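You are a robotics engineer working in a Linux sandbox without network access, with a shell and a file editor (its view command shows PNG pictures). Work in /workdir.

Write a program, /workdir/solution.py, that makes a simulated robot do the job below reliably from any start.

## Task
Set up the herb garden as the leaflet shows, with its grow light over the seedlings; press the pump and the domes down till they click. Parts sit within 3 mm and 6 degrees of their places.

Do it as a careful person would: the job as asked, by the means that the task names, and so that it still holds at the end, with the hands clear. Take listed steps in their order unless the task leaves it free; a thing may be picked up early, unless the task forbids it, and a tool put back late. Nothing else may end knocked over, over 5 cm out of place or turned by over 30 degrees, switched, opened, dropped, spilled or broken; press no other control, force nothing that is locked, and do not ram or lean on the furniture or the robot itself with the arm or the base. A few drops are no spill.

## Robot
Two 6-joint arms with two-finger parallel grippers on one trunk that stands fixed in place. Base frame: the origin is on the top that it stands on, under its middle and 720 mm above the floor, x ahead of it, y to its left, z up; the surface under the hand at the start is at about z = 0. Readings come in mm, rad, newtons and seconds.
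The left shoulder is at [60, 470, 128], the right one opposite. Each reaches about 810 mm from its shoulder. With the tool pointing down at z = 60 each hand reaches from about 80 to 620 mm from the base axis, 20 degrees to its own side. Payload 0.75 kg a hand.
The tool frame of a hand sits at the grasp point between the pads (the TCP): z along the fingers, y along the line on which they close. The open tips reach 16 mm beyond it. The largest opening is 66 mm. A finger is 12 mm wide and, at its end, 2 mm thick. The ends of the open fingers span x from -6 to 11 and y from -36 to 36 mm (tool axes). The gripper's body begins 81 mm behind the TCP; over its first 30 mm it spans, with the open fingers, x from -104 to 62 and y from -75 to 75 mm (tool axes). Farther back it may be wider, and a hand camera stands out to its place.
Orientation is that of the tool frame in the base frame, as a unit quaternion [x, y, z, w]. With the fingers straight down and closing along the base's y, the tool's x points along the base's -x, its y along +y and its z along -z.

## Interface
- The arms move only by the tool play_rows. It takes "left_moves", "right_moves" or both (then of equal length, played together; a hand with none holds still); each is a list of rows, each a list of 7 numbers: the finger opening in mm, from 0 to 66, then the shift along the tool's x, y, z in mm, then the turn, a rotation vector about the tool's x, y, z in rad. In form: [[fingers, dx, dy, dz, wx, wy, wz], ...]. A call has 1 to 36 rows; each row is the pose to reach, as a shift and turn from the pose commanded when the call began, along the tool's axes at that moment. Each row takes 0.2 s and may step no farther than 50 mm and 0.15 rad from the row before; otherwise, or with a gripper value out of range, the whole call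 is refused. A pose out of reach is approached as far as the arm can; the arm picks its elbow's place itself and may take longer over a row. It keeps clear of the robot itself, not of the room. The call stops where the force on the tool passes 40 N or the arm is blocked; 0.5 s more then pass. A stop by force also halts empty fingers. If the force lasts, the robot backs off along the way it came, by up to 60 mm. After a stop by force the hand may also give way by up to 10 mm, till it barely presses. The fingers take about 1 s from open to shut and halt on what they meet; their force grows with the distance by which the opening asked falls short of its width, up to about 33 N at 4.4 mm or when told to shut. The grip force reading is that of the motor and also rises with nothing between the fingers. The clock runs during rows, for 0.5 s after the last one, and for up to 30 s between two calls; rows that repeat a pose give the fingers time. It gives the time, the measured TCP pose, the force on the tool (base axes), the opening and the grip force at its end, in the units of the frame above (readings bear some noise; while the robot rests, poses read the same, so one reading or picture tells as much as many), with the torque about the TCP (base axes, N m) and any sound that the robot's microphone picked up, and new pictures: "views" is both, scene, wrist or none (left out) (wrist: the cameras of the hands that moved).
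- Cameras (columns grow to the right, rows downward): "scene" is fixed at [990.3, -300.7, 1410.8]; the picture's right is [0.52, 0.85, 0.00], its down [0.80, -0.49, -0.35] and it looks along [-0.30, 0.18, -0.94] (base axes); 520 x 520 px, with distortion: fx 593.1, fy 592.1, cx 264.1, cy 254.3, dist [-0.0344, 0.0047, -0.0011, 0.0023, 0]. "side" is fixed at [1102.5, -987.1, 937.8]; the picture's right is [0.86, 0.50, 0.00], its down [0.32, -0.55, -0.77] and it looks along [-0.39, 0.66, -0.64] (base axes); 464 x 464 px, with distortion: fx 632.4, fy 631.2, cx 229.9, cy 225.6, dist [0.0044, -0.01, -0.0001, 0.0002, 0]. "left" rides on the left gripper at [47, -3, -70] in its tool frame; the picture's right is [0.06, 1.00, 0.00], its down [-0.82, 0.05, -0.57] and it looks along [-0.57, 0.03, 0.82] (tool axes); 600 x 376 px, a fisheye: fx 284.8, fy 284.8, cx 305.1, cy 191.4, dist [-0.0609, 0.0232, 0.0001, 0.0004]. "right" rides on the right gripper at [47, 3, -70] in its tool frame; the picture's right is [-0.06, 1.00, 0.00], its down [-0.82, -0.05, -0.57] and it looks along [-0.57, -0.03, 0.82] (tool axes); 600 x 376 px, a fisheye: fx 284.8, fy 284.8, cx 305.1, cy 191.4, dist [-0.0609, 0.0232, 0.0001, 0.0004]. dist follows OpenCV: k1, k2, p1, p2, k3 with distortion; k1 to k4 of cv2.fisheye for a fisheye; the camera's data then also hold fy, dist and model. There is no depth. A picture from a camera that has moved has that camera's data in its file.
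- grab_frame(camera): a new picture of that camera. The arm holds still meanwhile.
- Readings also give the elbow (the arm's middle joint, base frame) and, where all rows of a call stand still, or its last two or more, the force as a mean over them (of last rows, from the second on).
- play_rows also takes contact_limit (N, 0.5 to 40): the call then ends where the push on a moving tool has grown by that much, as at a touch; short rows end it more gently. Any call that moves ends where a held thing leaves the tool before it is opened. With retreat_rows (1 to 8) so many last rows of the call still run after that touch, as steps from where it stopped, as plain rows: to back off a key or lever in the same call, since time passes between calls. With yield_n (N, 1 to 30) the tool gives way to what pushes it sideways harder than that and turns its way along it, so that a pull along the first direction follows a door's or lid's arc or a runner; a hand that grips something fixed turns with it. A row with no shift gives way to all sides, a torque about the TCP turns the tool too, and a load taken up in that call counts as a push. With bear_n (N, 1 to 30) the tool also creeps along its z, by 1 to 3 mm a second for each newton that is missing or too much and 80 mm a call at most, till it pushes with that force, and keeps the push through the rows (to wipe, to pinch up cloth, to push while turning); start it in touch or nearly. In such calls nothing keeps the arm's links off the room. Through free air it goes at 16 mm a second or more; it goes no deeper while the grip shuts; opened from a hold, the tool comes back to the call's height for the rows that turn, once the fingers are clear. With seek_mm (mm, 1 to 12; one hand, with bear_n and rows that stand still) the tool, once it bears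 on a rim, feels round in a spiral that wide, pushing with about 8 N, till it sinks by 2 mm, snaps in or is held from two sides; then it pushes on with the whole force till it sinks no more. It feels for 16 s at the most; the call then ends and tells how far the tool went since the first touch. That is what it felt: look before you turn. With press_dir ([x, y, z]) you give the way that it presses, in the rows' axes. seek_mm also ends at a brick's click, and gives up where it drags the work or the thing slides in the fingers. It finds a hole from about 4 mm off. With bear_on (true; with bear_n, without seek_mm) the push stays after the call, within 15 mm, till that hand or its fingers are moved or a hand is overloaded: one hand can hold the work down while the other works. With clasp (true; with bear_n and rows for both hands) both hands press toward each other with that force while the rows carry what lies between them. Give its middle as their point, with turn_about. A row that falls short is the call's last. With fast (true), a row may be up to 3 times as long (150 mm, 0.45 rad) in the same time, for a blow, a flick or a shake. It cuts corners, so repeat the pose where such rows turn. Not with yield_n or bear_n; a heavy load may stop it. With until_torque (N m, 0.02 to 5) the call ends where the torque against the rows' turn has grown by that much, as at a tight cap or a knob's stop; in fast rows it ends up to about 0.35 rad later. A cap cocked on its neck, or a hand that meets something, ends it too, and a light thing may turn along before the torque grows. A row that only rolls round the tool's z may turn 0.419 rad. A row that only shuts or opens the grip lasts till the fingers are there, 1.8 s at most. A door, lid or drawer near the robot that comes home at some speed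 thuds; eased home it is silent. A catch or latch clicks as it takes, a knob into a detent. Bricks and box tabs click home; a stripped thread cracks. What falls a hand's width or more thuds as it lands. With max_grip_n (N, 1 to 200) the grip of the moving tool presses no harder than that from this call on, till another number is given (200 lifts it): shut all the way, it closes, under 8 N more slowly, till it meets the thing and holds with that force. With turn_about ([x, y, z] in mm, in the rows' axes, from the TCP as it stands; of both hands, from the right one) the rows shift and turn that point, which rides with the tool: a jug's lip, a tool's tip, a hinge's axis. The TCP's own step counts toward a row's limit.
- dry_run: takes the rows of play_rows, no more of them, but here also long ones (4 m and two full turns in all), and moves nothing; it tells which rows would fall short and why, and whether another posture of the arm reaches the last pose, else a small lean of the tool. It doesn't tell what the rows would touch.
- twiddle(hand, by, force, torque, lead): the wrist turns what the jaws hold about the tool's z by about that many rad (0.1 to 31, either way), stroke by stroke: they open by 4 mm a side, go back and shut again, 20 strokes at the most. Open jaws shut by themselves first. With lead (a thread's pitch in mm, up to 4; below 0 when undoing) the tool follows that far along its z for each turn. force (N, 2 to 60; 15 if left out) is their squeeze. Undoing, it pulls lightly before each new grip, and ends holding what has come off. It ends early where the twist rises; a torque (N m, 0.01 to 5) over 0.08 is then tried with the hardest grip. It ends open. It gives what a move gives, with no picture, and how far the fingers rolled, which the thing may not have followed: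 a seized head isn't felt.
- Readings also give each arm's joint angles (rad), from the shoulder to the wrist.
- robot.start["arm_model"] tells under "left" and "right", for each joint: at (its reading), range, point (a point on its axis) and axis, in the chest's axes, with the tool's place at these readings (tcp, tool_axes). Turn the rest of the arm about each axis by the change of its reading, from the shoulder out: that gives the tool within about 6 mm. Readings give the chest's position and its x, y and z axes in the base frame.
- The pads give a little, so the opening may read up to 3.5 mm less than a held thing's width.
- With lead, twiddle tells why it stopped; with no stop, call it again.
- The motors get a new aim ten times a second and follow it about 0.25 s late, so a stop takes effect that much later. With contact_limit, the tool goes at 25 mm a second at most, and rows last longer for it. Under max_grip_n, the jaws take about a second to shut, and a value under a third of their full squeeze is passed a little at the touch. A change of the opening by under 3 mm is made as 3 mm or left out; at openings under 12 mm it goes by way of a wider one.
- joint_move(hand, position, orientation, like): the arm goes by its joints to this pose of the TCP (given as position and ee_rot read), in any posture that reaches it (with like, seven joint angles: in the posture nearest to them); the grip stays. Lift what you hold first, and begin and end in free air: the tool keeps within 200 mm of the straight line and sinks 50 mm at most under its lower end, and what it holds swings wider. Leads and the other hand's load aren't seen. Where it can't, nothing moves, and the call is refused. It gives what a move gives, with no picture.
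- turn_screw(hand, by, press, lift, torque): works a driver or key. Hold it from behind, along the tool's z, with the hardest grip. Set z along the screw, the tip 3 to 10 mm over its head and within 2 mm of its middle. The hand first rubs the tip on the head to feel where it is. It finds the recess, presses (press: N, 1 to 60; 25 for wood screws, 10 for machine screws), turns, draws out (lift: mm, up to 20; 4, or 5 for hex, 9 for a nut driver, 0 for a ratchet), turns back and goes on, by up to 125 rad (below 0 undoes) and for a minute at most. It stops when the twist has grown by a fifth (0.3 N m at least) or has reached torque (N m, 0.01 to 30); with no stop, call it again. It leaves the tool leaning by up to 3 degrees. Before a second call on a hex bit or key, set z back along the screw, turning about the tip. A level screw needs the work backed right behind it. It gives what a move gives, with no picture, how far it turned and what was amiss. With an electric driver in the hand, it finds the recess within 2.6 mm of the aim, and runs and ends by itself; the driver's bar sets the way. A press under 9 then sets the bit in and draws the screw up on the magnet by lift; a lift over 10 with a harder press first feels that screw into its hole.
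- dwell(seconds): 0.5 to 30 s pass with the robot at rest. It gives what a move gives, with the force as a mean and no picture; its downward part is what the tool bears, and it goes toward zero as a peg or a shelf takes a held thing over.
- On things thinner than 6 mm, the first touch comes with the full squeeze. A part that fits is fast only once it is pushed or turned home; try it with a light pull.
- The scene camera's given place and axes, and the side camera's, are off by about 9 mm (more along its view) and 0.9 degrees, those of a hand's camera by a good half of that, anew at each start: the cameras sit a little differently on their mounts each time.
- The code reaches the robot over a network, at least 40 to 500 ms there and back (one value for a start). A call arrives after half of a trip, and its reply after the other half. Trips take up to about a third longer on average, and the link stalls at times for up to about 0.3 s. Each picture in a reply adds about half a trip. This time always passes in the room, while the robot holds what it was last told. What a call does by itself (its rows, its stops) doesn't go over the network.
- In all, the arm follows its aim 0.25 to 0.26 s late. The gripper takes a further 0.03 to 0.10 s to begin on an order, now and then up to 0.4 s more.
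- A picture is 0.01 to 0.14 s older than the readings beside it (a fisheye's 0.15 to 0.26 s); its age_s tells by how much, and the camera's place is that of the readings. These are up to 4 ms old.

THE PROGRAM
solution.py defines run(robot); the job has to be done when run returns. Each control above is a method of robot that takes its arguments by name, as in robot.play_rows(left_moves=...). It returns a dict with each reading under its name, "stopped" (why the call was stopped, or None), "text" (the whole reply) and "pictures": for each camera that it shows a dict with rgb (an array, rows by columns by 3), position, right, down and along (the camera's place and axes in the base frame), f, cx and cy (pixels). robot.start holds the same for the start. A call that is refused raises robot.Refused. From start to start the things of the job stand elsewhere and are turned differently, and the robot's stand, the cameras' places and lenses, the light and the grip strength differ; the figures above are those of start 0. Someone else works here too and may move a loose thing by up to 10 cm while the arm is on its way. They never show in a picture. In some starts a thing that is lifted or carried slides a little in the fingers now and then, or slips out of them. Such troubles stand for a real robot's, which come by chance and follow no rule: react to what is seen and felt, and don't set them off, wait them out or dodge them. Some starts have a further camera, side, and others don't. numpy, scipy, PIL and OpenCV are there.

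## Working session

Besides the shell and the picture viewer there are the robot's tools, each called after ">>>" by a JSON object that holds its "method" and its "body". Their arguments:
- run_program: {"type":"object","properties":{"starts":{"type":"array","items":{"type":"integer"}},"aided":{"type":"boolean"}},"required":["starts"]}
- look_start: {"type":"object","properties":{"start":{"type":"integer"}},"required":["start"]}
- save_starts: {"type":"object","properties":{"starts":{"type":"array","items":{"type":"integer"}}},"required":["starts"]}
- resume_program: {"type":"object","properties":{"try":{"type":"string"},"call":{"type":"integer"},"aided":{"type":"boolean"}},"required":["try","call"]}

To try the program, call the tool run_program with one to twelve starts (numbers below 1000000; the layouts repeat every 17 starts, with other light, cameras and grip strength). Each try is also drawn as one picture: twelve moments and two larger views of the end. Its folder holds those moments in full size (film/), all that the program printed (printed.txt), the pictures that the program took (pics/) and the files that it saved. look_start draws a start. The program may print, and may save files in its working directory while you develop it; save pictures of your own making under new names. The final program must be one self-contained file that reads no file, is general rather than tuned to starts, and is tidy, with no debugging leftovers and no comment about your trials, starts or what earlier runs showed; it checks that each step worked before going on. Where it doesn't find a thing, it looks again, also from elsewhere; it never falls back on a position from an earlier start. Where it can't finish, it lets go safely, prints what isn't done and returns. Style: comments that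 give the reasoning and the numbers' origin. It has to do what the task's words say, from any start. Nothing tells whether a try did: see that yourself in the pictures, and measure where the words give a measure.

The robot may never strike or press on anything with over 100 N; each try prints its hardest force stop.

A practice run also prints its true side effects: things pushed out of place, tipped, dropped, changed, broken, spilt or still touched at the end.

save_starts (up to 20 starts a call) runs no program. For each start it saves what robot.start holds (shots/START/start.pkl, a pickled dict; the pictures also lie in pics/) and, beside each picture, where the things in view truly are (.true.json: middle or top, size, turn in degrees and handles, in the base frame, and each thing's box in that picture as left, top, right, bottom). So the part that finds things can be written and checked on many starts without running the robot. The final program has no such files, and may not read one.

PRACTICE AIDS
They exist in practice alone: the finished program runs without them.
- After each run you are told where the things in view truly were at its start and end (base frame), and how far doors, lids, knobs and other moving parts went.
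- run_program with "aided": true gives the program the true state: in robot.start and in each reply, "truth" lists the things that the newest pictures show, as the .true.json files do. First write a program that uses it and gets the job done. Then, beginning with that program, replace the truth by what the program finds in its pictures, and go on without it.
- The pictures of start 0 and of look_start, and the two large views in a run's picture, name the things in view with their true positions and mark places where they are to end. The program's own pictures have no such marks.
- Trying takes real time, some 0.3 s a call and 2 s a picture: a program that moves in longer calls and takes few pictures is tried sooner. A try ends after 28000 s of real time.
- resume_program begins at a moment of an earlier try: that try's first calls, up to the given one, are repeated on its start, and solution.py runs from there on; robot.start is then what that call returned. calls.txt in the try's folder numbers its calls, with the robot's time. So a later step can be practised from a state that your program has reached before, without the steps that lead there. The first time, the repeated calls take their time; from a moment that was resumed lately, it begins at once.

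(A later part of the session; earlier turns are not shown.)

```bash
cd /workdir; cat src/60_vision.py src/65_search.py
```

```text
# ------------------------------------------------------------------ vision

def ramp(value, zero, one):
    return np.clip((value - zero) / (one - zero), 0, 1)


def likeness(colour, tint):
    """How much (0 to 1) tints look like a colour. A tint is log(red / green), log(blue / green) and
    the brightness over that of the table, whose wood reads about (0.25, -0.31, 1)."""
    red, blue, bright = tint[..., 0], tint[..., 1], tint[..., 2]
    warm = red - blue
    grey = ramp(warm, 0.26, 0.1) * ramp(red, -0.26, -0.16) * ramp(blue, 0.35, 0.2)
    if colour == "dark":
        return grey * ramp(bright, 1.15, 0.85)
    if colour == "white":
        return grey * ramp(bright, 0.7, 1.1)
    if colour == "glass":
        return ramp(warm, 0.42, 0.22) * ramp(red, -0.26, -0.16) * ramp(bright, 0.7, 1.1)
    if colour == "peat":
        return ramp(warm, 0.08, 0.2) * ramp(warm, 0.6, 0.42) * ramp(bright, 0.9, 0.62)
    if colour == "mint":
        return ramp(red, -0.12, -0.26) * ramp(blue, -0.46, -0.34) * ramp(blue, 0.02, -0.07)
    if colour == "leaf":
        return ramp(red, -0.12, -0.3) * ramp(blue, -0.32, -0.48)
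    if colour == "red":
        return ramp(red, 0.42, 0.7)
    if colour == "blue":
        return ramp(blue, 0.18, 0.36) * ramp(red, -0.1, -0.25)
    return np.full(red.shape, 0.5)      # bare metal mirrors whatever is near


def tints(view):
    """The picture's tints, less the camera's colour cast; the wood in view sets the exposure."""
    if "tints" not in view.cache:
        logs = np.log(cv2.GaussianBlur(view.rgb.astype(np.float32), (0, 0), 0.7) + 6)
        tint = np.stack([logs[..., 0] - logs[..., 1], logs[..., 2] - logs[..., 1], np.exp(logs[..., 1])], -1)
        some = tint[::6, ::6].reshape(-1, 3)
        wood = some[(some[:, 0] > 0.1) & (some[:, 0] < 0.45) & (some[:, 1] < -0.15)]
        tint[..., :2] -= view.cast
        tint[..., 2] /= np.clip(np.median(wood[:, 2]), 80, 150) if len(wood) > 100 else 115
        view.cache["tints"] = tint
    return view.cache["tints"]


def colour_cast(views):
    """The tint of the white things on the table: the tank, the leaflet and the light."""
    white = []
    for view in views:
        pixels = np.mgrid[4:view.rgb.shape[1]:4, 4:view.rgb.shape[0]:4].reshape(2, -1).T
        on_table = (view.rays(pixels)[:, 2] < -0.5) & (view.at_height(pixels, 0)[:, 0] < 680)
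        colours = view.rgb[pixels[on_table, 1], pixels[on_table, 0]] + 6.0
        colours = colours[(colours[:, 1] > 140) & (colours.max(1) < 255)]
        white.append(np.log(colours[:, [0, 2]] / colours[:, 1:2]))
    white, cast = np.vstack(white), np.zeros(2)
    for within in (0.2, 0.15, 0.1, 0.07):
        near = norm(white - cast) < within
        cast = np.median(white[near], 0) if near.sum() > 50 else cast
    return cast


def free_pixels(view):
    """Where the picture shows neither a hand nor the black beyond the fisheye's circle."""
    if "free" not in view.cache:
        pixels = np.mgrid[2:view.rgb.shape[0]:4, 2:view.rgb.shape[1]:4][::-1].transpose(1, 2, 0)
        rays = view.rays(pixels.reshape(-1, 2))
        free = (rays @ view.pose[:3, 2] > 0.57) & ~hidden(view.place, view.place + 600 * rays, view.cover)
        free = cv2.erode(free.reshape(pixels.shape[:2]).astype(np.uint8), np.ones((5, 5), np.uint8))
        view.cache["free"] = cv2.resize(free, view.rgb.shape[1::-1], interpolation=cv2.INTER_NEAREST)
    return view.cache["free"]


def sample(image, pixels):
    flat = pixels.reshape(-1, pixels.shape[-2], 2).astype(np.float32)
    values = cv2.remap(image, flat, None, cv2.INTER_LINEAR, borderMode=cv2.BORDER_REPLICATE)
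    return values.reshape(pixels.shape[:-1] + image.shape[2:])


def in_picture(view, points, border=4):
    seen = local(view.pose, points)
    pixels = view.pixels_of(seen)
    inside = ((pixels > border) & (pixels < np.array(view.rgb.shape[1::-1]) - border - 1)).all(-1)
    return inside & (seen[..., 2] > 0.57 * norm(seen))      # the fisheye's circle ends at about 58 degrees


def hidden(eye, points, things):
    """Which points the things hide from the eye."""
    result = np.zeros(len(points), bool)
    for thing in things:
        near = thing.in_sight_lines(eye, points) & ~result
        if near.any():
            entry = thing.shape.crossings(local(thing.pose, eye), local(thing.pose, points[near])).min(1)
            result[near] = (1 - entry) * norm(points[near] - eye) > 2
    return result


def contour(shape, frame, view, others):
    """The visible points of a shape's edges: their places, the directions across them (outward),
    their colours, and whether the same colour lies beyond."""
    eye = local(frame, view.place)
    edges = shape.edges
    sight = unit(eye - edges[:, :3])
    facing_a, facing_b = np.sum(edges[:, 6:9] * sight, 1), np.sum(edges[:, 9:12] * sight, 1)
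    crease = (np.minimum(facing_a, facing_b) > 0.15) & (edges[:, 15] == 0) & (edges[:, 12] < 1)
    chosen = np.flatnonzero(((facing_a > 0) != (facing_b > 0)) | crease)
    edges, sight, crease = edges[chosen], sight[chosen], crease[chosen]
    out = np.cross(edges[:, 3:6], sight)
    usable = norm(out) > 0.3
    out = unit(out) * np.sign(np.sum(out * (edges[:, 6:9] + edges[:, 9:12]), 1))[:, None]
    points = edges[:, :3] + out * edges[:, 12:13]
    entry = shape.crossings(eye, points + out * np.where(crease, 0, 1.0)[:, None])
    entry[edges[:, 14:15] == np.arange(entry.shape[1])] = np.inf
    usable &= (entry.min(1) - 1) * norm(points - eye) > np.where(crease, -1.5, 0.5)
    alike = crease | (np.isfinite(entry.min(1)) & (np.array(shape.colours)[entry.argmin(1)] == edges[:, 13]))
    points, out = apply(frame, points), out @ frame[:3, :3].T
    usable &= in_picture(view, points)
    margin = out * (3 * norm(points - view.place) / view.focal[0])[:, None]
    for probe in (points + margin, points - margin):
        usable[usable] = ~hidden(view.place, probe[usable], others)
    return points[usable], out[usable], edges[usable, 13].astype(int), alike[usable]


def edge_offsets(view, points, out, colours, alike, reach):
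    """How far outward (mm) of each contour point the picture's edge lies, the size of a pixel there,
    and how clear (0 to 1) the edge is. The search goes so many mm either way."""
    pixel = norm(points - view.place) / view.focal[0]
    span = max(2.5, reach / np.median(pixel))
    step = max(0.5, span / 16)
    offsets = np.arange(-round((span + 2) / step), round((span + 2) / step) + 1) * step
    tint = sample(tints(view), view.project(points[:, None] + out[:, None] * (pixel[:, None] * offsets)[..., None]))
    like = np.zeros(tint.shape[:2])
    for colour in set(colours):
        like[colours == colour] = likeness(COLOURS[colour], tint[colours == colour])
    root = np.sqrt(tint[..., 2:]) * np.exp(0.5 * np.concatenate([tint[..., :2], 0 * tint[..., :1]], -1))
    gap = max(1, round(1.75 / step))
    slope = norm(np.gradient(root, axis=1))[:, gap:-gap] / step
    inside, outside = like[:, :-2 * gap], like[:, 2 * gap:]
    fitting = np.where(alike[:, None], 0.4 * np.maximum(inside, outside), inside * (1 - 0.7 * outside))
    clear = slope / (slope + 0.04) * fitting
    peak = (slope[:, 1:-1] >= slope[:, :-2]) & (slope[:, 1:-1] > slope[:, 2:])
    offsets = offsets[gap:-gap]
    score = clear[:, 1:-1] * peak * np.exp(-0.5 * (offsets[1:-1] / span) ** 2)
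    rows, best = np.arange(len(points)), score.argmax(1) + 1
    before, at, after = slope[rows, best - 1], slope[rows, best], slope[rows, best + 1]
    fine = np.clip(0.5 * (before - after) / np.minimum(before - 2 * at + after, -1e-9), -0.5, 0.5)
    return (offsets[best] + fine * step) * pixel, pixel, clear[rows, best] * (score.max(1) > 0)


class Body:
    """Things that move as one in a fit. The spread says how far they may turn about the pivot's
    axes (degrees) and shift along them (mm); the fit leaves its verdict in support and count."""

    def __init__(self, things, pivot, spread):
        self.things, self.pivot = things, pivot
        self.spread = np.array(spread) * ([DEG] * 3 + [1] * 3)
        self.support = 0.0      # the share of the outline that the pictures bear out
        self.count = 0          # how many points of the outline they show
        self.by_view = []


def moved_about(pivot, twist):
    return pivot @ twisted(np.eye(4), twist) @ inverse(pivot)


def fit(bodies, views, scenery, reaches=(5, 3.5, 2.5, 1.5, 1.2), slack=None):
    """Move the bodies until their edges lie on those in the pictures. Each camera may give way by
    its slack (mm), so that things seen in one picture keep their places relative to each other."""
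    slack = np.full(len(views), 0.7) if slack is None else slack
    pivots = [body.pivot for body in bodies] + [view.pose for view in views]
    starts = [[thing.pose for thing in body.things] for body in bodies]
    spread = np.concatenate([body.spread for body in bodies] + [s * np.array([0.003] * 3 + [1] * 3) for s in slack])
    state = np.zeros(len(spread))
    for reach in reaches:
        slopes, found = [np.zeros((0, len(state)))], [np.zeros((0, 6))]
        for (k, body), (i, view) in itertools.product(enumerate(bodies), enumerate(views)):
            for thing in body.things:
                others = [other for other in scenery + view.cover if other is not thing]
                points, out, colours, alike = contour(thing.shape, thing.pose, view, others)
                if len(points) < 3:
                    continue
                slope = np.zeros((len(points), len(state)))
                for column, sign in ((k, 1), (len(bodies) + i, -1)):
                    across = sign * out @ pivots[column][:3, :3]
                    slope[:, 6 * column:6 * column + 6] = np.c_[np.cross(local(pivots[column], points), across), across]
                slopes.append(slope)
                found.append(np.c_[(*edge_offsets(view, points, out, colours, alike, reach), alike, np.tile([k, i], (len(points), 1)))])
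        slopes, (offset, pixel, clear, alike, body_of, view_of) = np.vstack(slopes), np.vstack(found).T
        change = np.zeros(len(state))
        for width in (0.8, 0.5, 0.35):
            # Neighbouring edge points share their errors, so each counts as a third.
            weight = clear / 3 / (pixel ** 2 + 0.1) / (1 + ((offset - slopes @ change) / np.maximum(width * reach, 0.6 * pixel)) ** 2)
            change = np.linalg.solve(slopes.T @ (slopes * weight[:, None]) + np.diag(spread ** -2.0),
                                     slopes.T @ (weight * offset) - state / spread ** 2)
        state += change
        for k, body in enumerate(bodies):
            for thing, start in zip(body.things, starts[k]):
                thing.pose = moved_about(pivots[k], state[6 * k:6 * k + 6]) @ start
        for i, view in enumerate(views, len(bodies)):
            view.pose = pivots[i] @ twisted(np.eye(4), state[6 * i:6 * i + 6])
    for view, pivot in zip(views, pivots[len(bodies):]):
        view.pose = pivot
    good = np.minimum(clear / 0.25, 1) * np.exp(-0.5 * ((offset - slopes @ change) / np.hypot(0.8, pixel)) ** 2)
    for k, body in enumerate(bodies):
        outline = [good[(body_of == k) & (view_of == i) & (alike == 0)] for i in range(len(views))]
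        body.by_view = [(part.sum() / (len(part) + 3), len(part)) for part in outline]
        body.count = sum(map(len, outline))
        body.support = sum(map(np.sum, outline)) / (body.count + 5)


# ------------------------------------------------------------------ search
# A point inside a thing shows the thing's colour in every picture, while other points do so only
# in some. So the mean likeness over all pictures fills a volume in which the shapes can be sought.

VOXEL = np.array([5.0, 5.0, 7.0])


@functools.cache
def template(kind, rest):
    """Points in and round a resting thing, with the colour to test and the weight of each."""
    shape, frame = SHAPES[kind], resting(kind, RESTS[kind][rest], np.zeros(3))
    corners = apply(frame, shape.corners)
    low, high = corners.min(0) - [16, 16, -1.5], np.minimum(corners.max(0) + [16, 16, 0], [999, 999, 95])
    points = np.random.default_rng(0).uniform(low, high, (30000, 3))
    own = local(frame, points)
    depths = np.maximum.reduceat(own @ shape.planes[:, :3].T + shape.planes[:, 3], shape.starts, axis=1)
    colours = np.array(shape.colours)[depths.argmin(1)]
    colours[colours == COLOURS.index("metal")] = COLOURS.index("white")      # from above it mirrors the ceiling
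    hull = ConvexHull(shape.corners).equations
    inside = depths.min(1) < 0
    outside = (depths.min(1) > 5) & (depths.min(1) < 16) & (((own @ hull[:, :3].T + hull[:, 3]).max(1) > 5) | (kind == "light"))
    if kind == "leaflet":
        inside &= own @ unit([1, 0, LEAFLET_LEAN]) > -10
        outside &= own[:, 0] > -LEAFLET_LEAN * own[:, 2] - 10
    chosen, weights = [], []
    for colour in np.unique(colours[inside]):
        # A small piece of a rare colour tells more than its size would have it.
        piece = np.flatnonzero(inside & (colours == colour))
        chosen += list(piece[:100])
        weights += [len(piece) ** 0.3 / len(piece[:100])] * len(piece[:100])
    rim = np.flatnonzero(outside)[:130]
    return (points[np.r_[chosen, rim]], colours[np.r_[chosen, rim]],
            np.r_[np.array(weights) / np.sum(weights), np.full(len(rim), -0.8 / len(rim))])


class Volume:
    """How much each colour fills the space over a part of the table."""

    def __init__(self, views, low, high, base):
        self.views, self.base = views, base
        self.low = np.r_[low, base + VOXEL[2] / 2]
        size = np.r_[np.ceil((np.array(high) - low) / VOXEL[:2]), 14].astype(int)
        self.points = (self.low + np.indices(size).reshape(3, -1).T * VOXEL).astype(np.float32)
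        filled = np.zeros((len(COLOURS), len(self.points)), np.float32)
        count = np.full(len(self.points), 0.3, np.float32)
        for view in views:
            seen = local(view.pose, self.points)
            index = np.flatnonzero(seen[:, 2] > 0.57 * norm(seen))
            column, row = np.round(view.pixels_of(seen[index])).astype(int).T
            inside = np.flatnonzero((column >= 0) & (row >= 0) & (column < view.rgb.shape[1]) & (row < view.rgb.shape[0]))
            inside = inside[free_pixels(view)[row[inside], column[inside]] > 0]
            index, tint = index[inside], tints(view)[row[inside], column[inside]]
            weight = np.minimum(300 / norm(seen[index]), 1.3) ** 2
            count[index] += weight
            for k, colour in enumerate(COLOURS[:-1]):
                filled[k, index] += weight * likeness(colour, tint)
        self.filled = (filled / count).reshape(-1, *size)

    def take_out(self, thing):
        """What a known thing explains can't be another."""
        own = local(thing.pose, self.points)
        taken = ((own > thing.low - 5) & (own < thing.high + 5)).all(1)
        if thing.kind != "tank":
            taken[taken] = thing.shape.distance(own[taken]) < 5
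        self.filled.reshape(len(COLOURS), -1)[np.unique(thing.shape.colours)[:, None], taken] = 0

    def guesses(self, kind):
        """Poses in which the shape fits best, with their scores, best first."""
        margin = int(Thing(kind, np.eye(4)).radius / VOXEL[0]) + 6
        length, width, height = self.filled.shape[1:]
        padded = {colour: np.pad(self.filled[colour].transpose(2, 0, 1), ((0, 0), (margin,) * 2, (margin,) * 2))
                  for colour in np.unique(template(kind, 0)[1])}
        found = []
        for rest, axes in enumerate(RESTS[kind]):
            points, colours, weights = template(kind, rest)
            turns = 1 if kind in ROUND and abs(axes[2, 2]) > 0.99 else 72 if margin > 20 else 18
            for yaw in np.arange(turns) * 2 * np.pi / turns:
                cells = np.round(points @ rot_z(yaw).T / VOXEL - [0, 0, 0.5]).astype(int) + [margin, margin, 0]
                score = np.zeros((length, width), np.float32)
                for (i, j, k), colour, weight in zip(cells, colours, weights.astype(np.float32)):
                    score += weight * padded[colour][min(k, height - 1), i:i + length, j:j + width]
                best = np.unravel_index(score.argmax(), score.shape)
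                place = np.r_[self.low[:2] + best * VOXEL[:2], self.base]
                found.append((float(score[best]), resting(kind, rot_z(yaw) @ axes, place)))
        return sorted(found, key=lambda guess: -guess[0])


def turn_between(kind, a, b):
    """The angle between two poses of a thing, as far as its symmetry lets it show."""
    if kind in ROUND:
        return angle_between(a[:3, 2], b[:3, 2])
    twins = [b, b @ pose(axes=rot_z(np.pi))] if kind == "pump" else [b]
    return min(norm(twist_to(a, twin)[:3]) for twin in twins)


def best_views(thing, views, scenery, most):
    """The views that show the most of a thing, from the closest."""
    worth = [len(contour(thing.shape, thing.pose, view, scenery + view.cover)[0]) / norm(thing.centre - view.place) for view in views]
    return [views[i] for i in np.argsort(worth)[::-1][:most] if worth[i] > 0]


def presence(thing, views, scenery):
    """How much the pictures show the thing's own colours where it is thought to be; None if they don't show that place."""
    points, colours, weights = template(thing.kind, 0)
    inside = weights > 0
    points = apply(thing.pose @ inverse(resting(thing.kind, RESTS[thing.kind][0], np.zeros(3))), points[inside])
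    colours, weights, shown, total = colours[inside], weights[inside], 0.0, 0.0
    for view in views:
        seen = in_picture(view, points) & (norm(points - view.place) < 450)
        seen[seen] = ~hidden(view.place, points[seen], [other for other in scenery + view.cover if other is not thing])
        if seen.any():
            tint = sample(tints(view), view.project(points[seen])[None])[0]
            shown += sum((weights[seen] * likeness(COLOURS[colour], tint))[colours[seen] == colour].sum() for colour in set(colours))
            total += weights[seen].sum()
    return shown / total if total > 0.5 else None


def search(kind, volume, scenery):
    """The best candidate for a thing in the volume, fitted to the pictures, or None."""
    guesses = volume.guesses(kind)
    least = max(0.12, 0.65 * guesses[0][0])
    tried, best, best_merit = [], None, 0.0
    for score, frame in sorted(guesses, key=lambda guess: guess[1][2, 2] < 0.99):       # upright is always tried
        twin = any(turn_between(kind, frame, other) < 0.6 and norm(frame[:3, 3] - other[:3, 3]) < 40 for other in tried)
        if score < least or twin or sum(other[2, 2] < 0.99 for other in tried) == 3 or len(tried) == 5:
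            continue
        tried.append(frame)
        thing = Thing(kind, frame)
        views = best_views(thing, volume.views, scenery, 5)
        tilt = {"tank": 0.3, "leaflet": 0.3, "deck": 4, "light": 3}.get(kind, 12)
        body = Body([thing], pose(thing.centre), [tilt, tilt, 10, 6, 6, 4])
        fit([body], views, scenery, (9, 7, 5, 4, 3, 2, 1.5), np.full(len(views), 1.2))
        shown = presence(thing, views, scenery) or 0
        thing.note = (round(score, 2), round(float(body.support), 2), round(float(shown), 2), body.count)
        if body.support > 0.35 and shown > 0.3 and body.support + 0.5 * score > best_merit:
            best, best_merit = thing, body.support + 0.5 * score
    return best
```

```bash
cd /workdir; cat src/70_planning.py src/80_survey.py
```

```text
# ---------------------------------------------------------------- planning

MARGIN = 12.0       # free space round a travelling arm, which cuts corners by some millimetres
BOARD = 8.0         # the boards on which the parts are laid out are this thick
FOREARM_GIRTH = np.linspace(45, 33, 9)  # radii from the elbow to the wrist
CONTACT = np.array([2.5, 0, 10])        # the middle of the pads' ends, in the tool's frame


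def strain(q):
    """How awkward postures are: infinite near a joint's limit, a stretched elbow or a straight wrist."""
    bend = q[..., 2] - CRANK
    fine = ((q > JOINT_LOW + 0.12) & (q < JOINT_HIGH - 0.12)).all(-1) & (bend > 0.25) & (q[..., 4] > 0.25) & (np.abs(q[..., 3]) < 2.3)
    return np.where(fine, ramp(bend, 0.6, 0.25) + 0.6 * ramp(q[..., 4], 0.6, 0.25)
                    + 0.15 * np.abs(q[..., 3]) + 0.3 * ramp(np.abs(q[..., 5]), 2, 3), np.inf)


def raised(side, q, height):
    """The posture with the hand so much higher: straight up, or else swung up at the shoulder."""
    tool = forward(side, q)
    straight = joints_for(side, shifted(tool, height * Z))
    if strain(straight) < 1.2 and np.abs(straight - q).max() < 1:
        return straight
    return q - [0, height / norm((tool[:3, 3] - SHOULDER[side])[:2]), 0, 0, 0, 0]


class Bench:
    """The table with what stands on it, and the two arms."""

    def __init__(self, robot):
        self.robot = robot
        self.arms = {side: Arm(robot, side) for side in SIDES}
        self.things = []
        self.table = 0.0
        self.random = np.random.default_rng(0)

    def other(self, arm):
        return self.arms["left" if arm.side == "right" else "right"]

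    def gaps(self, side, postures, opening, obstacles, load=None, floor=None):
        """For each posture, the least free space round the arm and its load (a thing and its pose in the hand)."""
        chains = [chain(side, q) for q in postures]
        tools = np.array([tool for tool, _, _ in chains])
        skin = hand_shape(round(opening)).skin
        spare = np.where(skin[:, 2] < -60, 2.0, 0)       # the gripper's body is known less well than its fingers
        if load:
            skin, spare = np.vstack([skin, apply(load[1], load[0].shape.skin)]), np.r_[spare, np.zeros(len(load[0].shape.skin))]
        skin = skin @ tools[:, :3, :3].transpose(0, 2, 1) + tools[:, None, :3, 3]
        forearms = np.array([np.linspace(points[2], points[4], 9) for _, points, _ in chains])
        gaps = np.minimum((skin[..., 2] - spare).min(1) - (self.table + BOARD if floor is None else floor), 25)
        for points, thickness, cap in ((skin, spare, 27), (forearms, FOREARM_GIRTH, 70)):
            low, high = points.min(1) - cap, points.max(1) + cap
            for thing in obstacles:
                corners = thing.corners
                near = ((low < corners.max(0)) & (high > corners.min(0))).all(1)
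                if near.any():
                    gaps[near] = np.minimum(gaps[near], (thing.distance(points[near], cap) - thickness).min(1))
        if load and load[0].kind in BALANCE:
            in_hand = np.array([local(tool @ load[1], forearm) for tool, forearm in zip(tools, forearms)])
            gaps = np.minimum(gaps, (load[0].shape.distance(in_hand) - FOREARM_GIRTH).min(1))
        return gaps

    def arm_gaps(self, arm, postures):
        obstacles = [thing for thing in self.things if thing is not arm.held] + self.other(arm).pieces()
        return self.gaps(arm.side, postures, arm.opening, obstacles, arm.held and (arm.held, arm.in_hand))

    def route(self, arm, goal):
        """A free path to a posture, as low as it can be, so that what slips does not fall far."""
        side, start = arm.side, arm.q
        at_start, at_goal = self.arm_gaps(arm, [start, goal])
        lifts = sorted(itertools.product((0, 30, 60, 100, 150, 210), repeat=2), key=lambda pair: sum(pair) + 0.3 * max(pair))
        ways = [[raised(side, start, a), raised(side, goal, b)] for a, b in lifts]
        for _ in range(60):
            a, b = ways[self.random.integers(len(lifts))]
            ways.append([a, (a + b) / 2 + self.random.normal([0, -0.25, 0, 0, 0, 0], [0.2, 0.2, 0.25, 0.5, 0.4, 0.6]), b])
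        known = {}
        for way in ways:
            path = []
            for a, b in itertools.pairwise([start, *way, goal]):
                key = a.tobytes() + b.tobytes()
                if key not in known:
                    known[key] = self.stretch(arm, a, b, ((start, at_start), (goal, at_goal)))
                if known[key] is None:
                    break
                path += known[key]
            else:
                return path
        return None

    def stretch(self, arm, a, b, ends):
        """The rows from one posture to another, shorter where space is tight; None if they aren't free."""
        sweep = np.abs(b - a) @ [650, 650, 500, 280, 280, 120 + 130 * (bool(arm.held) and arm.held.kind in BALANCE)]
        if sweep < 0.5:
            return []
        shares = np.linspace(0, 1, int(sweep / 30) + 3)
        postures = a + np.outer(shares, b - a)
        if np.isinf(strain(postures[2:])).any() and np.isfinite(strain(a)):
            return None
        places = np.array([forward(arm.side, q)[:3, 3] for q in postures])
        # Near its ends a path need be no freer than they are.
        wanted = np.min([np.minimum(gap - 2 + 0.05 * norm(places - forward(arm.side, q)[:3, 3]), MARGIN) for q, gap in ends], 0)
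        gaps = np.zeros(len(postures))
        for chunk in (np.s_[2::4], np.s_[0::4], np.s_[1::2]):
            gaps[chunk] = self.arm_gaps(arm, postures[chunk])
            if (gaps[chunk] < wanted[chunk]).any():
                return None
        rows = np.maximum(norm(np.diff(places, axis=0)) / np.clip(1.6 * gaps[1:], 12, 38), norm(b - a) * shares[1] / 0.125)
        rows = np.r_[0, np.cumsum(rows)]
        return [a + share * (b - a) for share in np.interp(np.linspace(0, rows[-1], int(rows[-1]) + 2)[1:], rows, shares)] + [b]

    def vantages(self, arm, points, distance, earlier=(), steep=0.6):
        """Postures, best first, from which the camera sees the points, and not as in the earlier views."""
        target = points.mean(0)
        toward = target - SHOULDER[arm.side]
        angles = self.random.uniform([-1.4, -0.4, -np.pi], [1.4, 1.5, np.pi], (700, 3)) + [np.arctan2(toward[1], toward[0]), 0, 0]
        tools = np.tile(np.eye(4), (len(angles), 1, 1))
        tools[:, :3, :3] = Rotation.from_euler("ZYZ", angles * [1, -1, 1] + [0, np.pi, 0]).as_matrix()
        sights = tools[:, :3, :3] @ arm.camera[:3, :3] @ unit([0, -0.3, 1])     # the fingers fill the picture's lower half
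        stretch = 1 + 0.6 * self.random.random(len(angles)) ** 2
        eyes = target - sights * distance * stretch[:, None]
        tools[:, :3, 3] = eyes - tools[:, :3, :3] @ arm.camera[:3, 3]
        postures = joints_for(arm.side, tools)
        costs = 0.3 * strain(postures) + 0.25 * np.abs(postures - arm.q).max(1) + 1.5 * stretch + (angle_between(sights, -Z) - steep) ** 2
        for view in earlier:
            costs += 2 * ramp(angle_between(sights, target - view.place), 1.1, 0)
        screens = [thing for thing in self.things + self.other(arm).pieces() if thing.distance(target[None], 1)[0] > 0]
        for i in np.argsort(costs)[:min(150, np.isfinite(costs).sum())]:
            if hidden(eyes[i], points, screens).mean() < 0.3 and self.arm_gaps(arm, postures[i:i + 1])[0] > MARGIN + 2:
                yield postures[i]


def opening_for(width):
    return min(OPEN, width + 16)


@functools.cache
def grasps_of(kind):
    """Every tool pose (in the part's frame) in which the hand can close on the part, with width and cost."""
    shape, found = SHAPES[kind], []
    leans = np.arange(0, 140, 7.5) if kind in ROUND else np.arange(-180, 180, 15 if kind == "light" else 7.5)
    for (site, closing, width, depth, cost), lean, flip in itertools.product(GRIPS[kind], leans * DEG, (1, -1)):
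        along = turn(closing * lean) @ (X if closing[2] else -Z)
        axes = np.c_[np.cross(flip * closing, along), flip * closing, along]
        grasp = pose(site - axes @ [CONTACT[0], 0, 16 - depth], axes)
        shut, wide = hand_shape(round(width + 1)).skin, hand_shape(round(opening_for(width))).skin
        gaps = [shape.distance(apply(grasp, shut)) + np.where(shut[:, 2] < -60, -5, 1),
                shape.distance(apply(grasp, wide)) - 1, shape.distance(apply(grasp, wide - 20 * Z)) - 1]
        if min(map(np.min, gaps)) > 0:
            found.append((grasp, width, cost + (0 if kind == "light" else 0.5 * lean ** 2)))
    return tuple(map(np.array, zip(*found)))


def twins_of(kind):
    """The turns about a part's upright axis that leave it the same."""
    count = 24 if kind in ROUND else 2 if kind == "pump" else 1
    return np.array([pose(axes=rot_z(2 * np.pi * k / count)) for k in range(count)])


def lift_for(kind, grasp, width):
    """How far above its place a part has to be let go, for the fingers' sake."""
    if kind not in GUARD:
        return 0.0
    return max(0.0, GUARD[kind] + 3 - apply(grasp, hand_shape(round(width), False).corners)[:, 2].min())


class Station:
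    """A pose of a part, and what it costs to hold it there with each arm, grasp and twin. The costs
    begin as those of the postures; the room round the hand is checked only for those that get chosen."""

    BACK = 35.0         # the hand comes from this far back, and leaves the same way
    LIFT = 25.0

    def __init__(self, bench, part, frame, grasps, final=False):
        self.bench, self.part, self.pose, self.final = bench, part, frame, final
        self.grasps, self.widths, self.own_costs = grasps
        self.rise = ENTRY[part.kind] + 10 if final else self.LIFT
        self.tools = frame @ twins_of(part.kind)[None] @ self.grasps[:, None]
        lifts = np.array([lift_for(part.kind, *pair) if final else 0 for pair in zip(self.grasps, self.widths)])[:, None]
        up = self.tools + pose(self.rise * Z) - np.eye(4)
        self.tools[..., 2, 3] += lifts
        self.floor = min(apply(frame, part.shape.corners)[:, 2].min() + 1, bench.table + BOARD)
        back = self.tools @ pose(-self.BACK * Z)
        self.postures = np.array([joints_for(side, np.array([self.tools, back, up])) for side in SIDES])
        self.costs = strain(self.postures).max(1) + self.own_costs[:, None] + (lifts / 22) ** 2
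        self.costs[np.abs(self.postures - self.postures[:, :1]).max((1, 4)) > 0.9] = np.inf
        self.costs += 0.3 * (1 + self.tools[..., 2, 2]) + turning_load(part.kind, frame, self.tools)
        self.costs[:, self.tools[..., 2, 3] - 50 * self.tools[..., 2, 2] < self.floor + 20] = np.inf
        self.checked = np.zeros(self.costs.shape, bool)

    def check(self, entry):
        """Add what the lack of room costs."""
        side, grasp, twin = entry
        self.checked[entry] = True
        at, back, up = self.postures[side, :, grasp, twin]
        obstacles = [thing for thing in self.bench.things if thing is not self.part]
        width = self.widths[grasp]
        opening = min(OPEN, width + 9) if self.final else opening_for(width)
        gap = self.bench.gaps(SIDES[side], [at, (at + back) / 2, back], opening, obstacles, floor=self.floor).min()
        if gap > 1:
            gap = min(gap, self.bench.gaps(SIDES[side], [(at + up) / 2, up], width, obstacles, floor=self.floor).min())
        self.costs[entry] += 1.2 * ramp(gap, 9, 1) if gap > 1 else np.inf

    def best(self, side, grasp):
        return side, grasp, int(self.costs[side, grasp].argmin())


def turning_load(kind, frame, tools):
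    """The cost of a long part's weight, which turns it most easily round the line on which the fingers close."""
    if kind not in BALANCE:
        return 0.0
    torque = np.cross(apply(frame, BALANCE[kind]) - (tools[..., :3, 3] + tools[..., :3, :3] @ CONTACT), Z)
    return (np.sum(torque * tools[..., :3, 1], -1) / 60) ** 2 + (norm(torque) / 120) ** 2


LEG = 2.0       # the cost of setting a part down and taking it anew


def cheapest(start, spots, end):
    """The cheapest checked chain of at most three legs: a list of (station, entry, station, entry), and its cost."""
    stations = [start, *spots, end]
    least = np.array([station.costs.min(2).ravel() for station in stations])
    legs = (least[:, None] + least[None]).min(2) + LEG
    for _ in range(2500):
        np.fill_diagonal(legs, 0)
        totals = legs[0, :-1, None] + legs[:-1, :-1] + legs[None, :-1, -1]
        if np.isinf(totals.min()):
            break
        stops = list(dict.fromkeys([0, *np.unravel_index(totals.argmin(), totals.shape), len(stations) - 1]))
        chain_, unchecked = [], []
        for i, j in itertools.pairwise(stops):
            side, grasp = np.unravel_index((least[i] + least[j]).argmin(), start.costs.shape[:2])
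            chain_.append((stations[i], stations[i].best(side, grasp), stations[j], stations[j].best(side, grasp)))
            unchecked += [k_entry for k_entry in ((i, chain_[-1][1]), (j, chain_[-1][3])) if not stations[k_entry[0]].checked[k_entry[1]]]
        if not unchecked:
            return chain_, totals.min()
        # The first and the last station are common to all chains, so what they rule out is ruled out for good.
        k, entry = min(unchecked, key=lambda pair: 0 < pair[0] < len(stations) - 1)
        stations[k].check(entry)
        least[k] = stations[k].costs.min(2).ravel()
        legs[k] = legs[:, k] = (least[k] + least).min(1) + LEG
    return None, np.inf


def spots_for(bench, part, tank, grasps, anywhere):
    """Stations at which a part can be set down. The table is bare along the tank's two sides; anywhere
    else a board's edge may lie under the part, which only flat parts don't mind."""
    obstacles = [thing for thing in bench.things if thing is not part]
    places = apply(tank.pose, [(x, sign * y, 0) for x in (-65, 0, 65) for sign in (1, -1) for y in (105, 130, 155)])
    if anywhere:
        ends = [thing.centre[1] for thing in bench.things if thing.kind in LEVEL] + [-330, 330]
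        places = np.vstack([places, bench.random.uniform([300, min(ends), bench.table], [610, max(ends), bench.table], (150, 3))])
    bare = np.arange(len(places)) < 18
    room = np.min([thing.distance(places + 25 * Z, 90) for thing in obstacles], 0) - 0.05 * np.abs(places[:, 0] - 350) + 40 * bare
    chosen = []
    for i in np.argsort(-room):
        if places[i, 0] < 630 and all(norm(places[i] - places[j]) > (50 if bare[i] else 80) for j in chosen):
            chosen.append(i)
    spots = []
    for i, rest in itertools.product(chosen[:12 if anywhere else 4], RESTS[part.kind][:3 if part.kind == "pump" else 2]):
        upright = abs(rest[2, 2]) > 0.99
        for yaw in [0] if upright and part.kind in ROUND else np.arange(8) * np.pi / (8 if upright and part.kind == "pump" else 4):
            frame = resting(part.kind, rot_z(yaw) @ rest, places[i])
            skin = apply(frame, part.shape.skin)
            if skin[:, 0].max() < 670 and min(thing.distance(skin, 20).min() for thing in obstacles) > MARGIN:
                spots.append(Station(bench, part, frame, grasps))
                spots[-1].costs += 0.3 * (not upright) + (not bare[i]) * (2 if upright and part.kind in ROUND else 0.5)
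    return spots


def plan_for(bench, part, tank, start, end):
    """The first leg of the cheapest way from the start to the end, or None."""
    grasps = start.grasps, start.widths, start.own_costs
    legs, cost = cheapest(start, [], end)
    for anywhere, enough in ((False, 2 * LEG + 1.5), (True, 12)):
        if cost > enough and (part.kind != "light" or anywhere):
            legs, cost = min((legs, cost), cheapest(start, spots_for(bench, part, tank, grasps, anywhere), end), key=lambda plan: plan[1])
    return legs, cost


def hand_over_for(bench, part, start, end):
    """For a part too long to be turned on the table: the cheapest pose in the air at which one hand can
    pass it to the other. Gives the entries at the start and at the end, that pose and the cost."""
    usable = []
    for station in (start, end):
        order = np.array(np.unravel_index(np.argsort(station.costs, None), station.costs.shape)).T
        for entry in order[:min(260, np.isfinite(station.costs).sum())]:
            if not station.checked[tuple(entry)]:
                station.check(tuple(entry))
        usable.append([entry for entry in map(tuple, order) if station.checked[entry] and np.isfinite(station.costs[entry])][:60])
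    if not all(usable):
        return None
    frames = np.tile(np.eye(4), (900, 1, 1))
    frames[:, :3, :3] = Rotation.random(len(frames), rng=bench.random).as_matrix()
    frames[:, :3, 3] = bench.random.uniform([330, -120, 250], [520, 120, 380], (len(frames), 3)) - frames[:, :3, :3] @ part.middle
    costs, postures = [], []
    for station, entries in zip((start, end), usable):
        tools = np.array([frames @ station.grasps[grasp] for _, grasp, _ in entries])
        postures.append(np.array([joints_for(SIDES[entry[0]], np.array([tool, tool @ pose(-Station.BACK * Z)]))
                                  for entry, tool in zip(entries, tools)]))
        load = np.array([turning_load(part.kind, frame, tools[:, k]) for k, frame in enumerate(frames)]).T
        travel = np.abs(postures[-1][:, 0] - np.array([station.postures[side, 0, grasp, twin] for side, grasp, twin in entries])[:, None]).sum(-1)
        costs.append(strain(postures[-1]).max(1) + load + 0.06 * np.nan_to_num(travel) + np.array([station.costs[entry] for entry in entries])[:, None])
    pairs = []
    for (i, giver), (j, taker) in itertools.product(*map(enumerate, usable)):
        if giver[0] != taker[0] and norm(start.grasps[giver[1], :3, 3] - end.grasps[taker[1], :3, 3]) > 55:
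            pairs += [(costs[0][i, k] + costs[1][j, k], i, j, k) for k in np.argsort(costs[0][i] + costs[1][j])[:2]]
    obstacles = [thing for thing in bench.things if thing is not part]
    for cost, i, j, k in sorted(pair for pair in pairs if np.isfinite(pair[0]))[:400]:
        giver, taker = usable[0][i], usable[1][j]
        giving = arm_pieces(SIDES[giver[0]], postures[0][i, 0, k], opening_for(start.widths[giver[1]]))
        if (bench.gaps(SIDES[taker[0]], postures[1][j, :, k], opening_for(end.widths[taker[1]]), obstacles + giving).min() > 20
                and bench.gaps(SIDES[giver[0]], postures[0][i, :, k], OPEN, obstacles, (part, inverse(start.grasps[giver[1]]))).min() > 20):
            return giver, taker, frames[k], cost + 2 * LEG
    return None


# ------------------------------------------------------- looking at the table

STOCK = {"tank": 1, "leaflet": 1, "deck": 1, "light": 1, "pot": 3, "pump": 1, "float": 1, "dome": 3, "seedling": 3}
TABLE_LOW, TABLE_HIGH = np.array([150, -660]), np.array([720, 660])     # as far as the arms could work

# Postures of the right arm for the first look round; the left arm mirrors them. They turn every joint
# widely, for the calibration, and keep the hand 170 mm up, over all that lies on the table. Each gives
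# waist angle, reach and height of the hand, heading of its lean off the waist, lean and roll.
ROUND_TRIP = [(0, 380, 240, 0, 10, 0), (-5, 520, 200, 0, 25, 0), (-8, 470, 270, 0, 25, 120), (-12, 330, 270, 0, 5, 165),
              (12, 430, 300, 0, 20, 150), (25, 560, 230, 35, 35, 60), (30, 590, 260, 0, 45, 160), (48, 500, 280, 0, 30, 130),
              (45, 600, 260, 0, 55, 0), (35, 430, 220, -40, 15, -50), (42, 520, 210, 0, 10, -100), (20, 500, 190, -55, 30, -150),
              (45, 380, 260, 0, 5, -150), (28, 330, 330, 0, 45, 0), (8, 450, 260, 50, 40, 100), (20, 360, 200, 0, -10, 170),
              (15, 300, 270, 0, -10, 0)]


def round_trip_posture(side, waist, reach, height, heading, lean, roll):
    waist, heading, roll = np.array([waist, heading, roll]) * (DEG if side == "right" else -DEG)
    place = SHOULDER[side] * [1, 1, 0] + [reach * np.cos(waist), reach * np.sin(waist), height]
    return joints_for(side, pose(place, hand_axes(waist + heading, lean * DEG, roll - heading)))


def right_edge(views, height):
    """The y of the table's right end: the line on which the pictures agree that wood and floor meet."""
    xs, ys = np.r_[170:320:10, 600:680:10], np.arange(-700, -440, 2.0)
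    points = np.stack([*np.meshgrid(xs, ys, indexing="ij"), np.full((len(xs), len(ys)), height)], -1)
    steps, counts = np.zeros((len(ys) - 4, 3)), np.full(len(ys) - 4, 20.0)
    for view in views:
        pixels = view.project(points)
        seen = in_picture(view, points) & (sample(free_pixels(view), pixels) > 0) & (norm(points - view.place) < 600)
        tint = sample(tints(view), pixels)
        seen = seen[:, 4:] & seen[:, :-4]
        steps += (np.clip((tint[:, 4:] - tint[:, :-4]) * [1, 1, 0.3], -0.1, 0.1) * seen[..., None]).sum(0)
        counts += seen.sum(0)
    return ys[2 + (norm(steps) / counts).argmax()]


class Watcher(Bench):
    """Moves the arms through free air, and keeps what is known of the table true."""

    def __init__(self, robot):
        super().__init__(robot)
        self.garden = []        # the tank and the parts that are in it

    @property
    def tank(self):
        return self.garden[0]

    def go(self, arm, goal):
        path = self.route(arm, goal)
        if path is None and not self.other(arm).held:
            self.park(self.other(arm))
            path = self.route(arm, goal)
        if path is None:
            raise Trouble(f"no free way for the {arm.side} arm")
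        if path:
            arm.follow(path)

    def park(self, arm):
        """Take an arm out of the other one's way."""
        goal = round_trip_posture(arm.side, 5, 330, 270, 0, 10, np.clip(arm.q[5] / DEG, -120, 120) * (1 if arm.side == "right" else -1))
        if np.abs(goal - arm.q)[:5].max() > 0.05:
            path = self.route(arm, goal)
            if path is None:
                raise Trouble(f"the {arm.side} arm can't get clear")
            arm.follow(path)

    def look(self, arm):
        view = View(arm.side, self.robot.grab_frame(camera=arm.side)["pictures"][arm.side])
        view.q = arm.reading
        view.cover = [Thing("fingers", arm.tool, hand_shape(round(arm.opening), False)), *self.other(arm).pieces()]
        arm.locate(view)
        return view

    def go_and_look(self, arm, points, distance, earlier=(), steep=0.6):
        """A view of the points from a new side, or None if there is no way to one."""
        for goal in itertools.islice(self.vantages(arm, points, distance, earlier, steep), 3):
            path = self.route(arm, goal)
            if path:
                arm.follow(path)
                return self.look(arm)
        return None

    def study(self, arm, points, distance, count, earlier=(), steep=0.6):
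        views = list(earlier)
        for _ in range(count):
            views += filter(None, [self.go_and_look(arm, points, distance, views, steep)])
        return views

    def look_round(self, shuffle=0.0):
        """Pictures of the whole table from both hands; with shuffle, from other places than before."""
        views = []
        for arm in self.arms.values():
            if arm.held:
                continue
            for stop in ROUND_TRIP:
                stop = stop + shuffle * self.random.uniform([-6, -40, 0, -15, -12, -25], [6, 40, 30, 15, 8, 25])
                goal = round_trip_posture(arm.side, *stop)
                path = np.isfinite(strain(goal)) and self.arm_gaps(arm, [goal])[0] > MARGIN and self.route(arm, goal)
                if path:
                    arm.follow(path)
                    views.append(self.look(arm))
            self.park(arm)
        return views

    def calibrate(self, views):
        mounts = {side: arm.mount for side, arm in self.arms.items()}
        errors, unsure = adjust(views, [features(view, free_pixels(view)) for view in views], mounts)
        for side, arm in self.arms.items():
            own = [view for view in views if view.name == side]
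            arm.errors, arm.cast = errors[side], colour_cast(own)
            for view in own:
                arm.locate(view)
                view.cache.clear()
        return unsure

    def survey(self):
        """Calibrate the arms and find everything on the table."""
        # Until then the arms keep over a slab as high as the parts, and off the places where leaflet and chair can be.
        blocks = (((150, -700, 0), (720, 700, 125)), ((0, -350, 0), (190, 350, 270)), ((270, -1000, 0), (365, -490, 165)))
        self.things = [Thing("unknown", np.eye(4), Shape().box(low, high, pitch=500)) for low, high in blocks]
        for arm in self.arms.values():
            self.park(arm)
        views = []
        for attempt in range(3):
            views = views[-34:] + self.look_round(shuffle=attempt > 0)
            self.calibrate(views)
            volume, found = Volume(views, TABLE_LOW, TABLE_HIGH, BOARD / 2), []
            for kind, count in STOCK.items():
                for _ in range(count):
                    thing = search(kind, volume, found)
                    if thing:
                        found.append(thing)
                        volume.take_out(thing)
            missing = [kind for kind, count in STOCK.items() if sum(thing.kind == kind for thing in found) < count]
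            if not missing:
                break
        else:
            raise Trouble("can't find: " + ", ".join(missing))
        self.garden, self.table = found[:1], found[0].pose[2, 3]
        # The back of a chair stands against the table's right end.
        edge = min(right_edge(views, self.table), min(thing.corners[:, 1].min() for thing in found))
        self.things = found + [Thing("chair", np.eye(4), Shape().box((275, -1100, -50), (362, edge + 8, 165), pitch=500))]
```

```bash
cd /workdir; cat dev.py dv.py truth.py e4.py build.py plan_test.py; cat /tmp/t2.py; ls runs
```

```text
# ---- development harness
import os, pickle, sys, threading, time, traceback
np.set_printoptions(linewidth=200, suppress=True, precision=2)
cv2.setNumThreads(1)
LOG = None
def log(*a):
    print(*a, file=LOG, flush=True)
def watchdog(sec):
    global LOG
    LOG = open('log.txt', 'w')
    tm = threading.Timer(sec, lambda: (log('WATCHDOG'), os._exit(3))); tm.daemon = True; tm.start()
    return tm
def pack(view):
    d = {k: v for k, v in view.__dict__.items() if k not in ('cache', 'rgb')}
    d['png'] = cv2.imencode('.png', view.rgb)[1]
    return d
def unpack(d):
    v = View.__new__(View); v.__dict__.update({k: x for k, x in d.items() if k != 'png'}); v.rgb = cv2.imdecode(d['png'], 1); v.cache = {}
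    return v
from core import *
exec(open('/workdir/dev.py').read())
from mont import mont
def load(run):
    D=pickle.load(open(f'/workdir/runs/{run}/data.pkl','rb')); D['views']=[unpack(d) for d in D['shots']]; return D
def bgr(v): return np.ascontiguousarray(v.rgb[...,::-1])
def plane(v,F,x0,x1,y0,y1,res,grid=10,label=True):
    """picture warped onto the xy plane of frame F; x right, y up"""
    xs=np.arange(x0,x1,1/res); ys=np.arange(y1,y0,-1/res); G=np.stack([*np.meshgrid(xs,ys),np.zeros((len(ys),len(xs)))],-1)
    p=v.project(apply(F,G)).astype(np.float32); im=cv2.remap(bgr(v),p[...,0],p[...,1],cv2.INTER_CUBIC)
    if grid:
        o=im.copy()
        for x in np.arange(np.ceil(x0/grid)*grid,x1,grid):
            u=int(round((x-x0)*res)); o[:,min(u,o.shape[1]-1)]=(255,255,0)
            if label: cv2.putText(im,'%g'%x,(u+1,im.shape[0]-3),0,.35,(0,255,255)); cv2.putText(o,'%g'%x,(u+1,im.shape[0]-3),0,.35,(0,255,255))
        for y in np.arange(np.ceil(y0/grid)*grid,y1,grid):
            u=int(round((y1-y)*res)); o[min(u,o.shape[0]-1)]=(255,255,0)
            if label: cv2.putText(im,'%g'%y,(1,u-2),0,.35,(0,255,255)); cv2.putText(o,'%g'%y,(1,u-2),0,.35,(0,255,255))
        im=cv2.addWeighted(im,.7,o,.3,0)
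    return im
def zoom(v,P,size=45,out=380,up=Z,gamma=1):
    """virtual pinhole view centred on P"""
    a=unit(v.place-P); r=unit(np.cross(up,a)); im=plane(v,pose(P,np.array([r,np.cross(a,r),a]).T),-size,size,-size,size,out/2/size,0)
    return (255*(im/255.)**gamma).astype(np.uint8)
def T(D,name): return [t for t in D['truth'] if name in t['name']]
def relocate(D,E):
    for v in D['views']:
        v.cover=[]; v.cast=np.array([-.05,0])
        if v.name in SIDES:
            v.tool=forward(v.name,v.q+E[v.name][:6]); v.pose=v.tool@twisted(D['mounts'][v.name],E[v.name][6:])
            v.cover=[Thing('hand',v.tool,hand_shape(round(v.opening),False))]
import json
from dv import *
def layout(s):
    T={}
    for cam in ('scene','side','left','right'):
        try: J=json.load(open(f'/workdir/shots/{s}/pics/000_{cam}.true.json'))
        except: continue
        for t in J['things']: T[(t['name'],tuple(t['centre']))]=t
    return list(T.values())
KIND={'herb garden tank':'tank','garden deck':'deck','water pump':'pump','level float':'float','net pot':'pot','basil seedling':'seedling','seedling dome':'dome','grow light':'light','herb garden leaflet':'leaflet'}
def things_of(truth,rng):
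    out=[]
    for t in truth:
        k=KIND.get(t['name'])
        if not k: continue
        c=np.array(t['centre']); R=rot_z(t['yaw']*DEG); th=Thing(k,np.eye(4))
        if k=='leaflet':
            R=rot_z(((t['yaw']%180)-90)*DEG); th.pose=pose(c*[1,1,0]+R@[97,0,0],R); out.append(th); continue
        if k=='light': R=R@ON_SIDE
        elif t['tilt']>45: R=rot_z(rng.uniform(-3,3) if k=='pot' or c[0]<600 else rng.uniform(-.3,.3))@RESTS[k][1]
        elif t['tilt']>0 and k!='deck':
            a=rng.uniform(-3,3); R=turn(np.array([np.cos(a),np.sin(a),0])*t['tilt']*DEG)@R
        th.pose=pose(c-R@th.middle,R); out.append(th)
    return out
SHOTS=[]
def run(robot):
    tm=watchdog(1200); W=Watcher(robot); t0=time.process_time()
    look=W.look
    def lk(arm):
        v=look(arm); d=pack(v); d['cover']=None; d['opening']=arm.opening; d['tag']='cal'; SHOTS.append(d); return v
    W.look=lk
    try:
        W.survey()
        for t in W.things: log(t.kind,t.centre,getattr(t,'note',''))
    except Exception:
        log(traceback.format_exc())
    log('cpu',time.process_time()-t0)
    pickle.dump(dict(shots=SHOTS,truth=robot.start.get('truth'),errors={s:W.arms[s].errors for s in SIDES},mounts={s:W.arms[s].mount for s in SIDES}),open('data.pkl','wb'))
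    tm.cancel()
import glob,sys
src=''.join(open(f).read() for f in sorted(glob.glob('/workdir/src/*.py')))
open('/workdir/core.py','w').write(src)
if len(sys.argv)>1:
    dev='' if sys.argv[1]=='final' else '\n\n'+open('/workdir/dev.py').read()+('' if sys.argv[1]=='dev' else '\n\n'+open(sys.argv[1]).read())
    open('/workdir/solution.py','w').write(src+dev)
from truth import *
class R0: pass
for s in map(int,sys.argv[1:]):
    rob=R0(); rob.start=pickle.load(open(f'shots/{s}/start.pkl','rb')); B=Bench(rob); B.things=things_of(layout(s),np.random.default_rng(s))
    B.things.append(Thing('chair',np.eye(4),Shape().box((275,-1000,0),(360,min(-540,min(t.corners[:,1].min() for t in B.things)-10),165),pitch=200)))
    K=lambda k:[t for t in B.things if t.kind==k]; tank=K('tank')[0]; t0=time.time(); out=[]
    holes=sorted(HOLES,key=lambda x:apply(tank.pose,[x,0,0])[1])
    todo=[('float',K('float')[0],TUBE),('pump',K('pump')[0],0*X),('deck',K('deck')[0],0*X)]
    for k in('pot','seedling','dome'): todo+=[(k,p,x*X) for p,x in zip(sorted(K(k),key=lambda t:-t.pose[2,2]),holes)]
    todo.append(('light',K('light')[0],SOCKET))
    for k,p,at in todo:
        G=grasps_of(k); F=tank.pose@pose(at+LEVEL[k]*Z); a=Station(B,p,p.pose,G); e=Station(B,p,F,G,True)
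        ch,c=plan_for(B,p,tank,a,e) if k!='light' else cheapest(a,[],e)
        d=lambda st,en:'%.0f'%(angle_between(st.tools[en[1:]][:3,2],-Z)/DEG)
        txt=k[:2]+':'+('NONE' if ch is None else '+'.join(SIDES[l[1][0]][0].upper()+d(l[0],l[1])+'>'+d(l[2],l[3]) for l in ch))+'(%.1f)'%c
        if k=='light':
            h=hand_over_for(B,p,a,e); txt+=' HO none' if h is None else ' HO %s%s %s%s (%.1f)'%(d(a,h[0]),G[0][h[0][1]][:3,3].round(),d(e,h[1]),G[0][h[1][1]][:3,3].round(),h[3])
        out.append(txt); p.pose=F
    print(s,' '.join(out),'%.0fs'%(time.time()-t0),flush=True)
import sys; sys.path.insert(0,'/workdir')
from dv import *
D=load('005_start0'); V=D['views']; relocate(D,pickle.load(open('runs/005_start0/err.pkl','rb')))
for v in V:
    if v.name in SIDES: v.cover=[Thing('hand',v.tool,hand_shape(round(v.opening),False))]
cal=[v for v in V if v.tag=='cal']
for s in SIDES:
    c=colour_cast([v for v in cal if v.name==s]); print(c)
    for v in V:
        if v.name==s: v.cast=c
t=time.time(); vol=Volume(cal,(180,-660),(720,660),4); print('vol',time.time()-t)
sc=[]
for kind,n in (('tank',1),('leaflet',1),('deck',1),('light',1),('pot',3),('pump',1),('float',1),('dome',3),('seedling',3)):
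    for k in range(n):
        th=search(kind,vol,sc)
        if th is None: print(kind,None); continue
        sc.append(th); vol.take_out(th); F=th.pose
        print(kind,th.centre,'yaw %.0f tilt %.0f'%(np.arctan2(F[1,0],F[0,0])/DEG,angle_between(F[:3,2],Z)/DEG),th.note,'%.1f'%(time.time()-t))
print(search('pot',vol,sc),search('dome',vol,sc),search('seedling',vol,sc))
002_start0
003_start13
003_start3
003_start7
003_start9
004_start7
005_start0
005_start16
006_start0
006_start2
006_start5
006_start9
007_start0
008_start0
```

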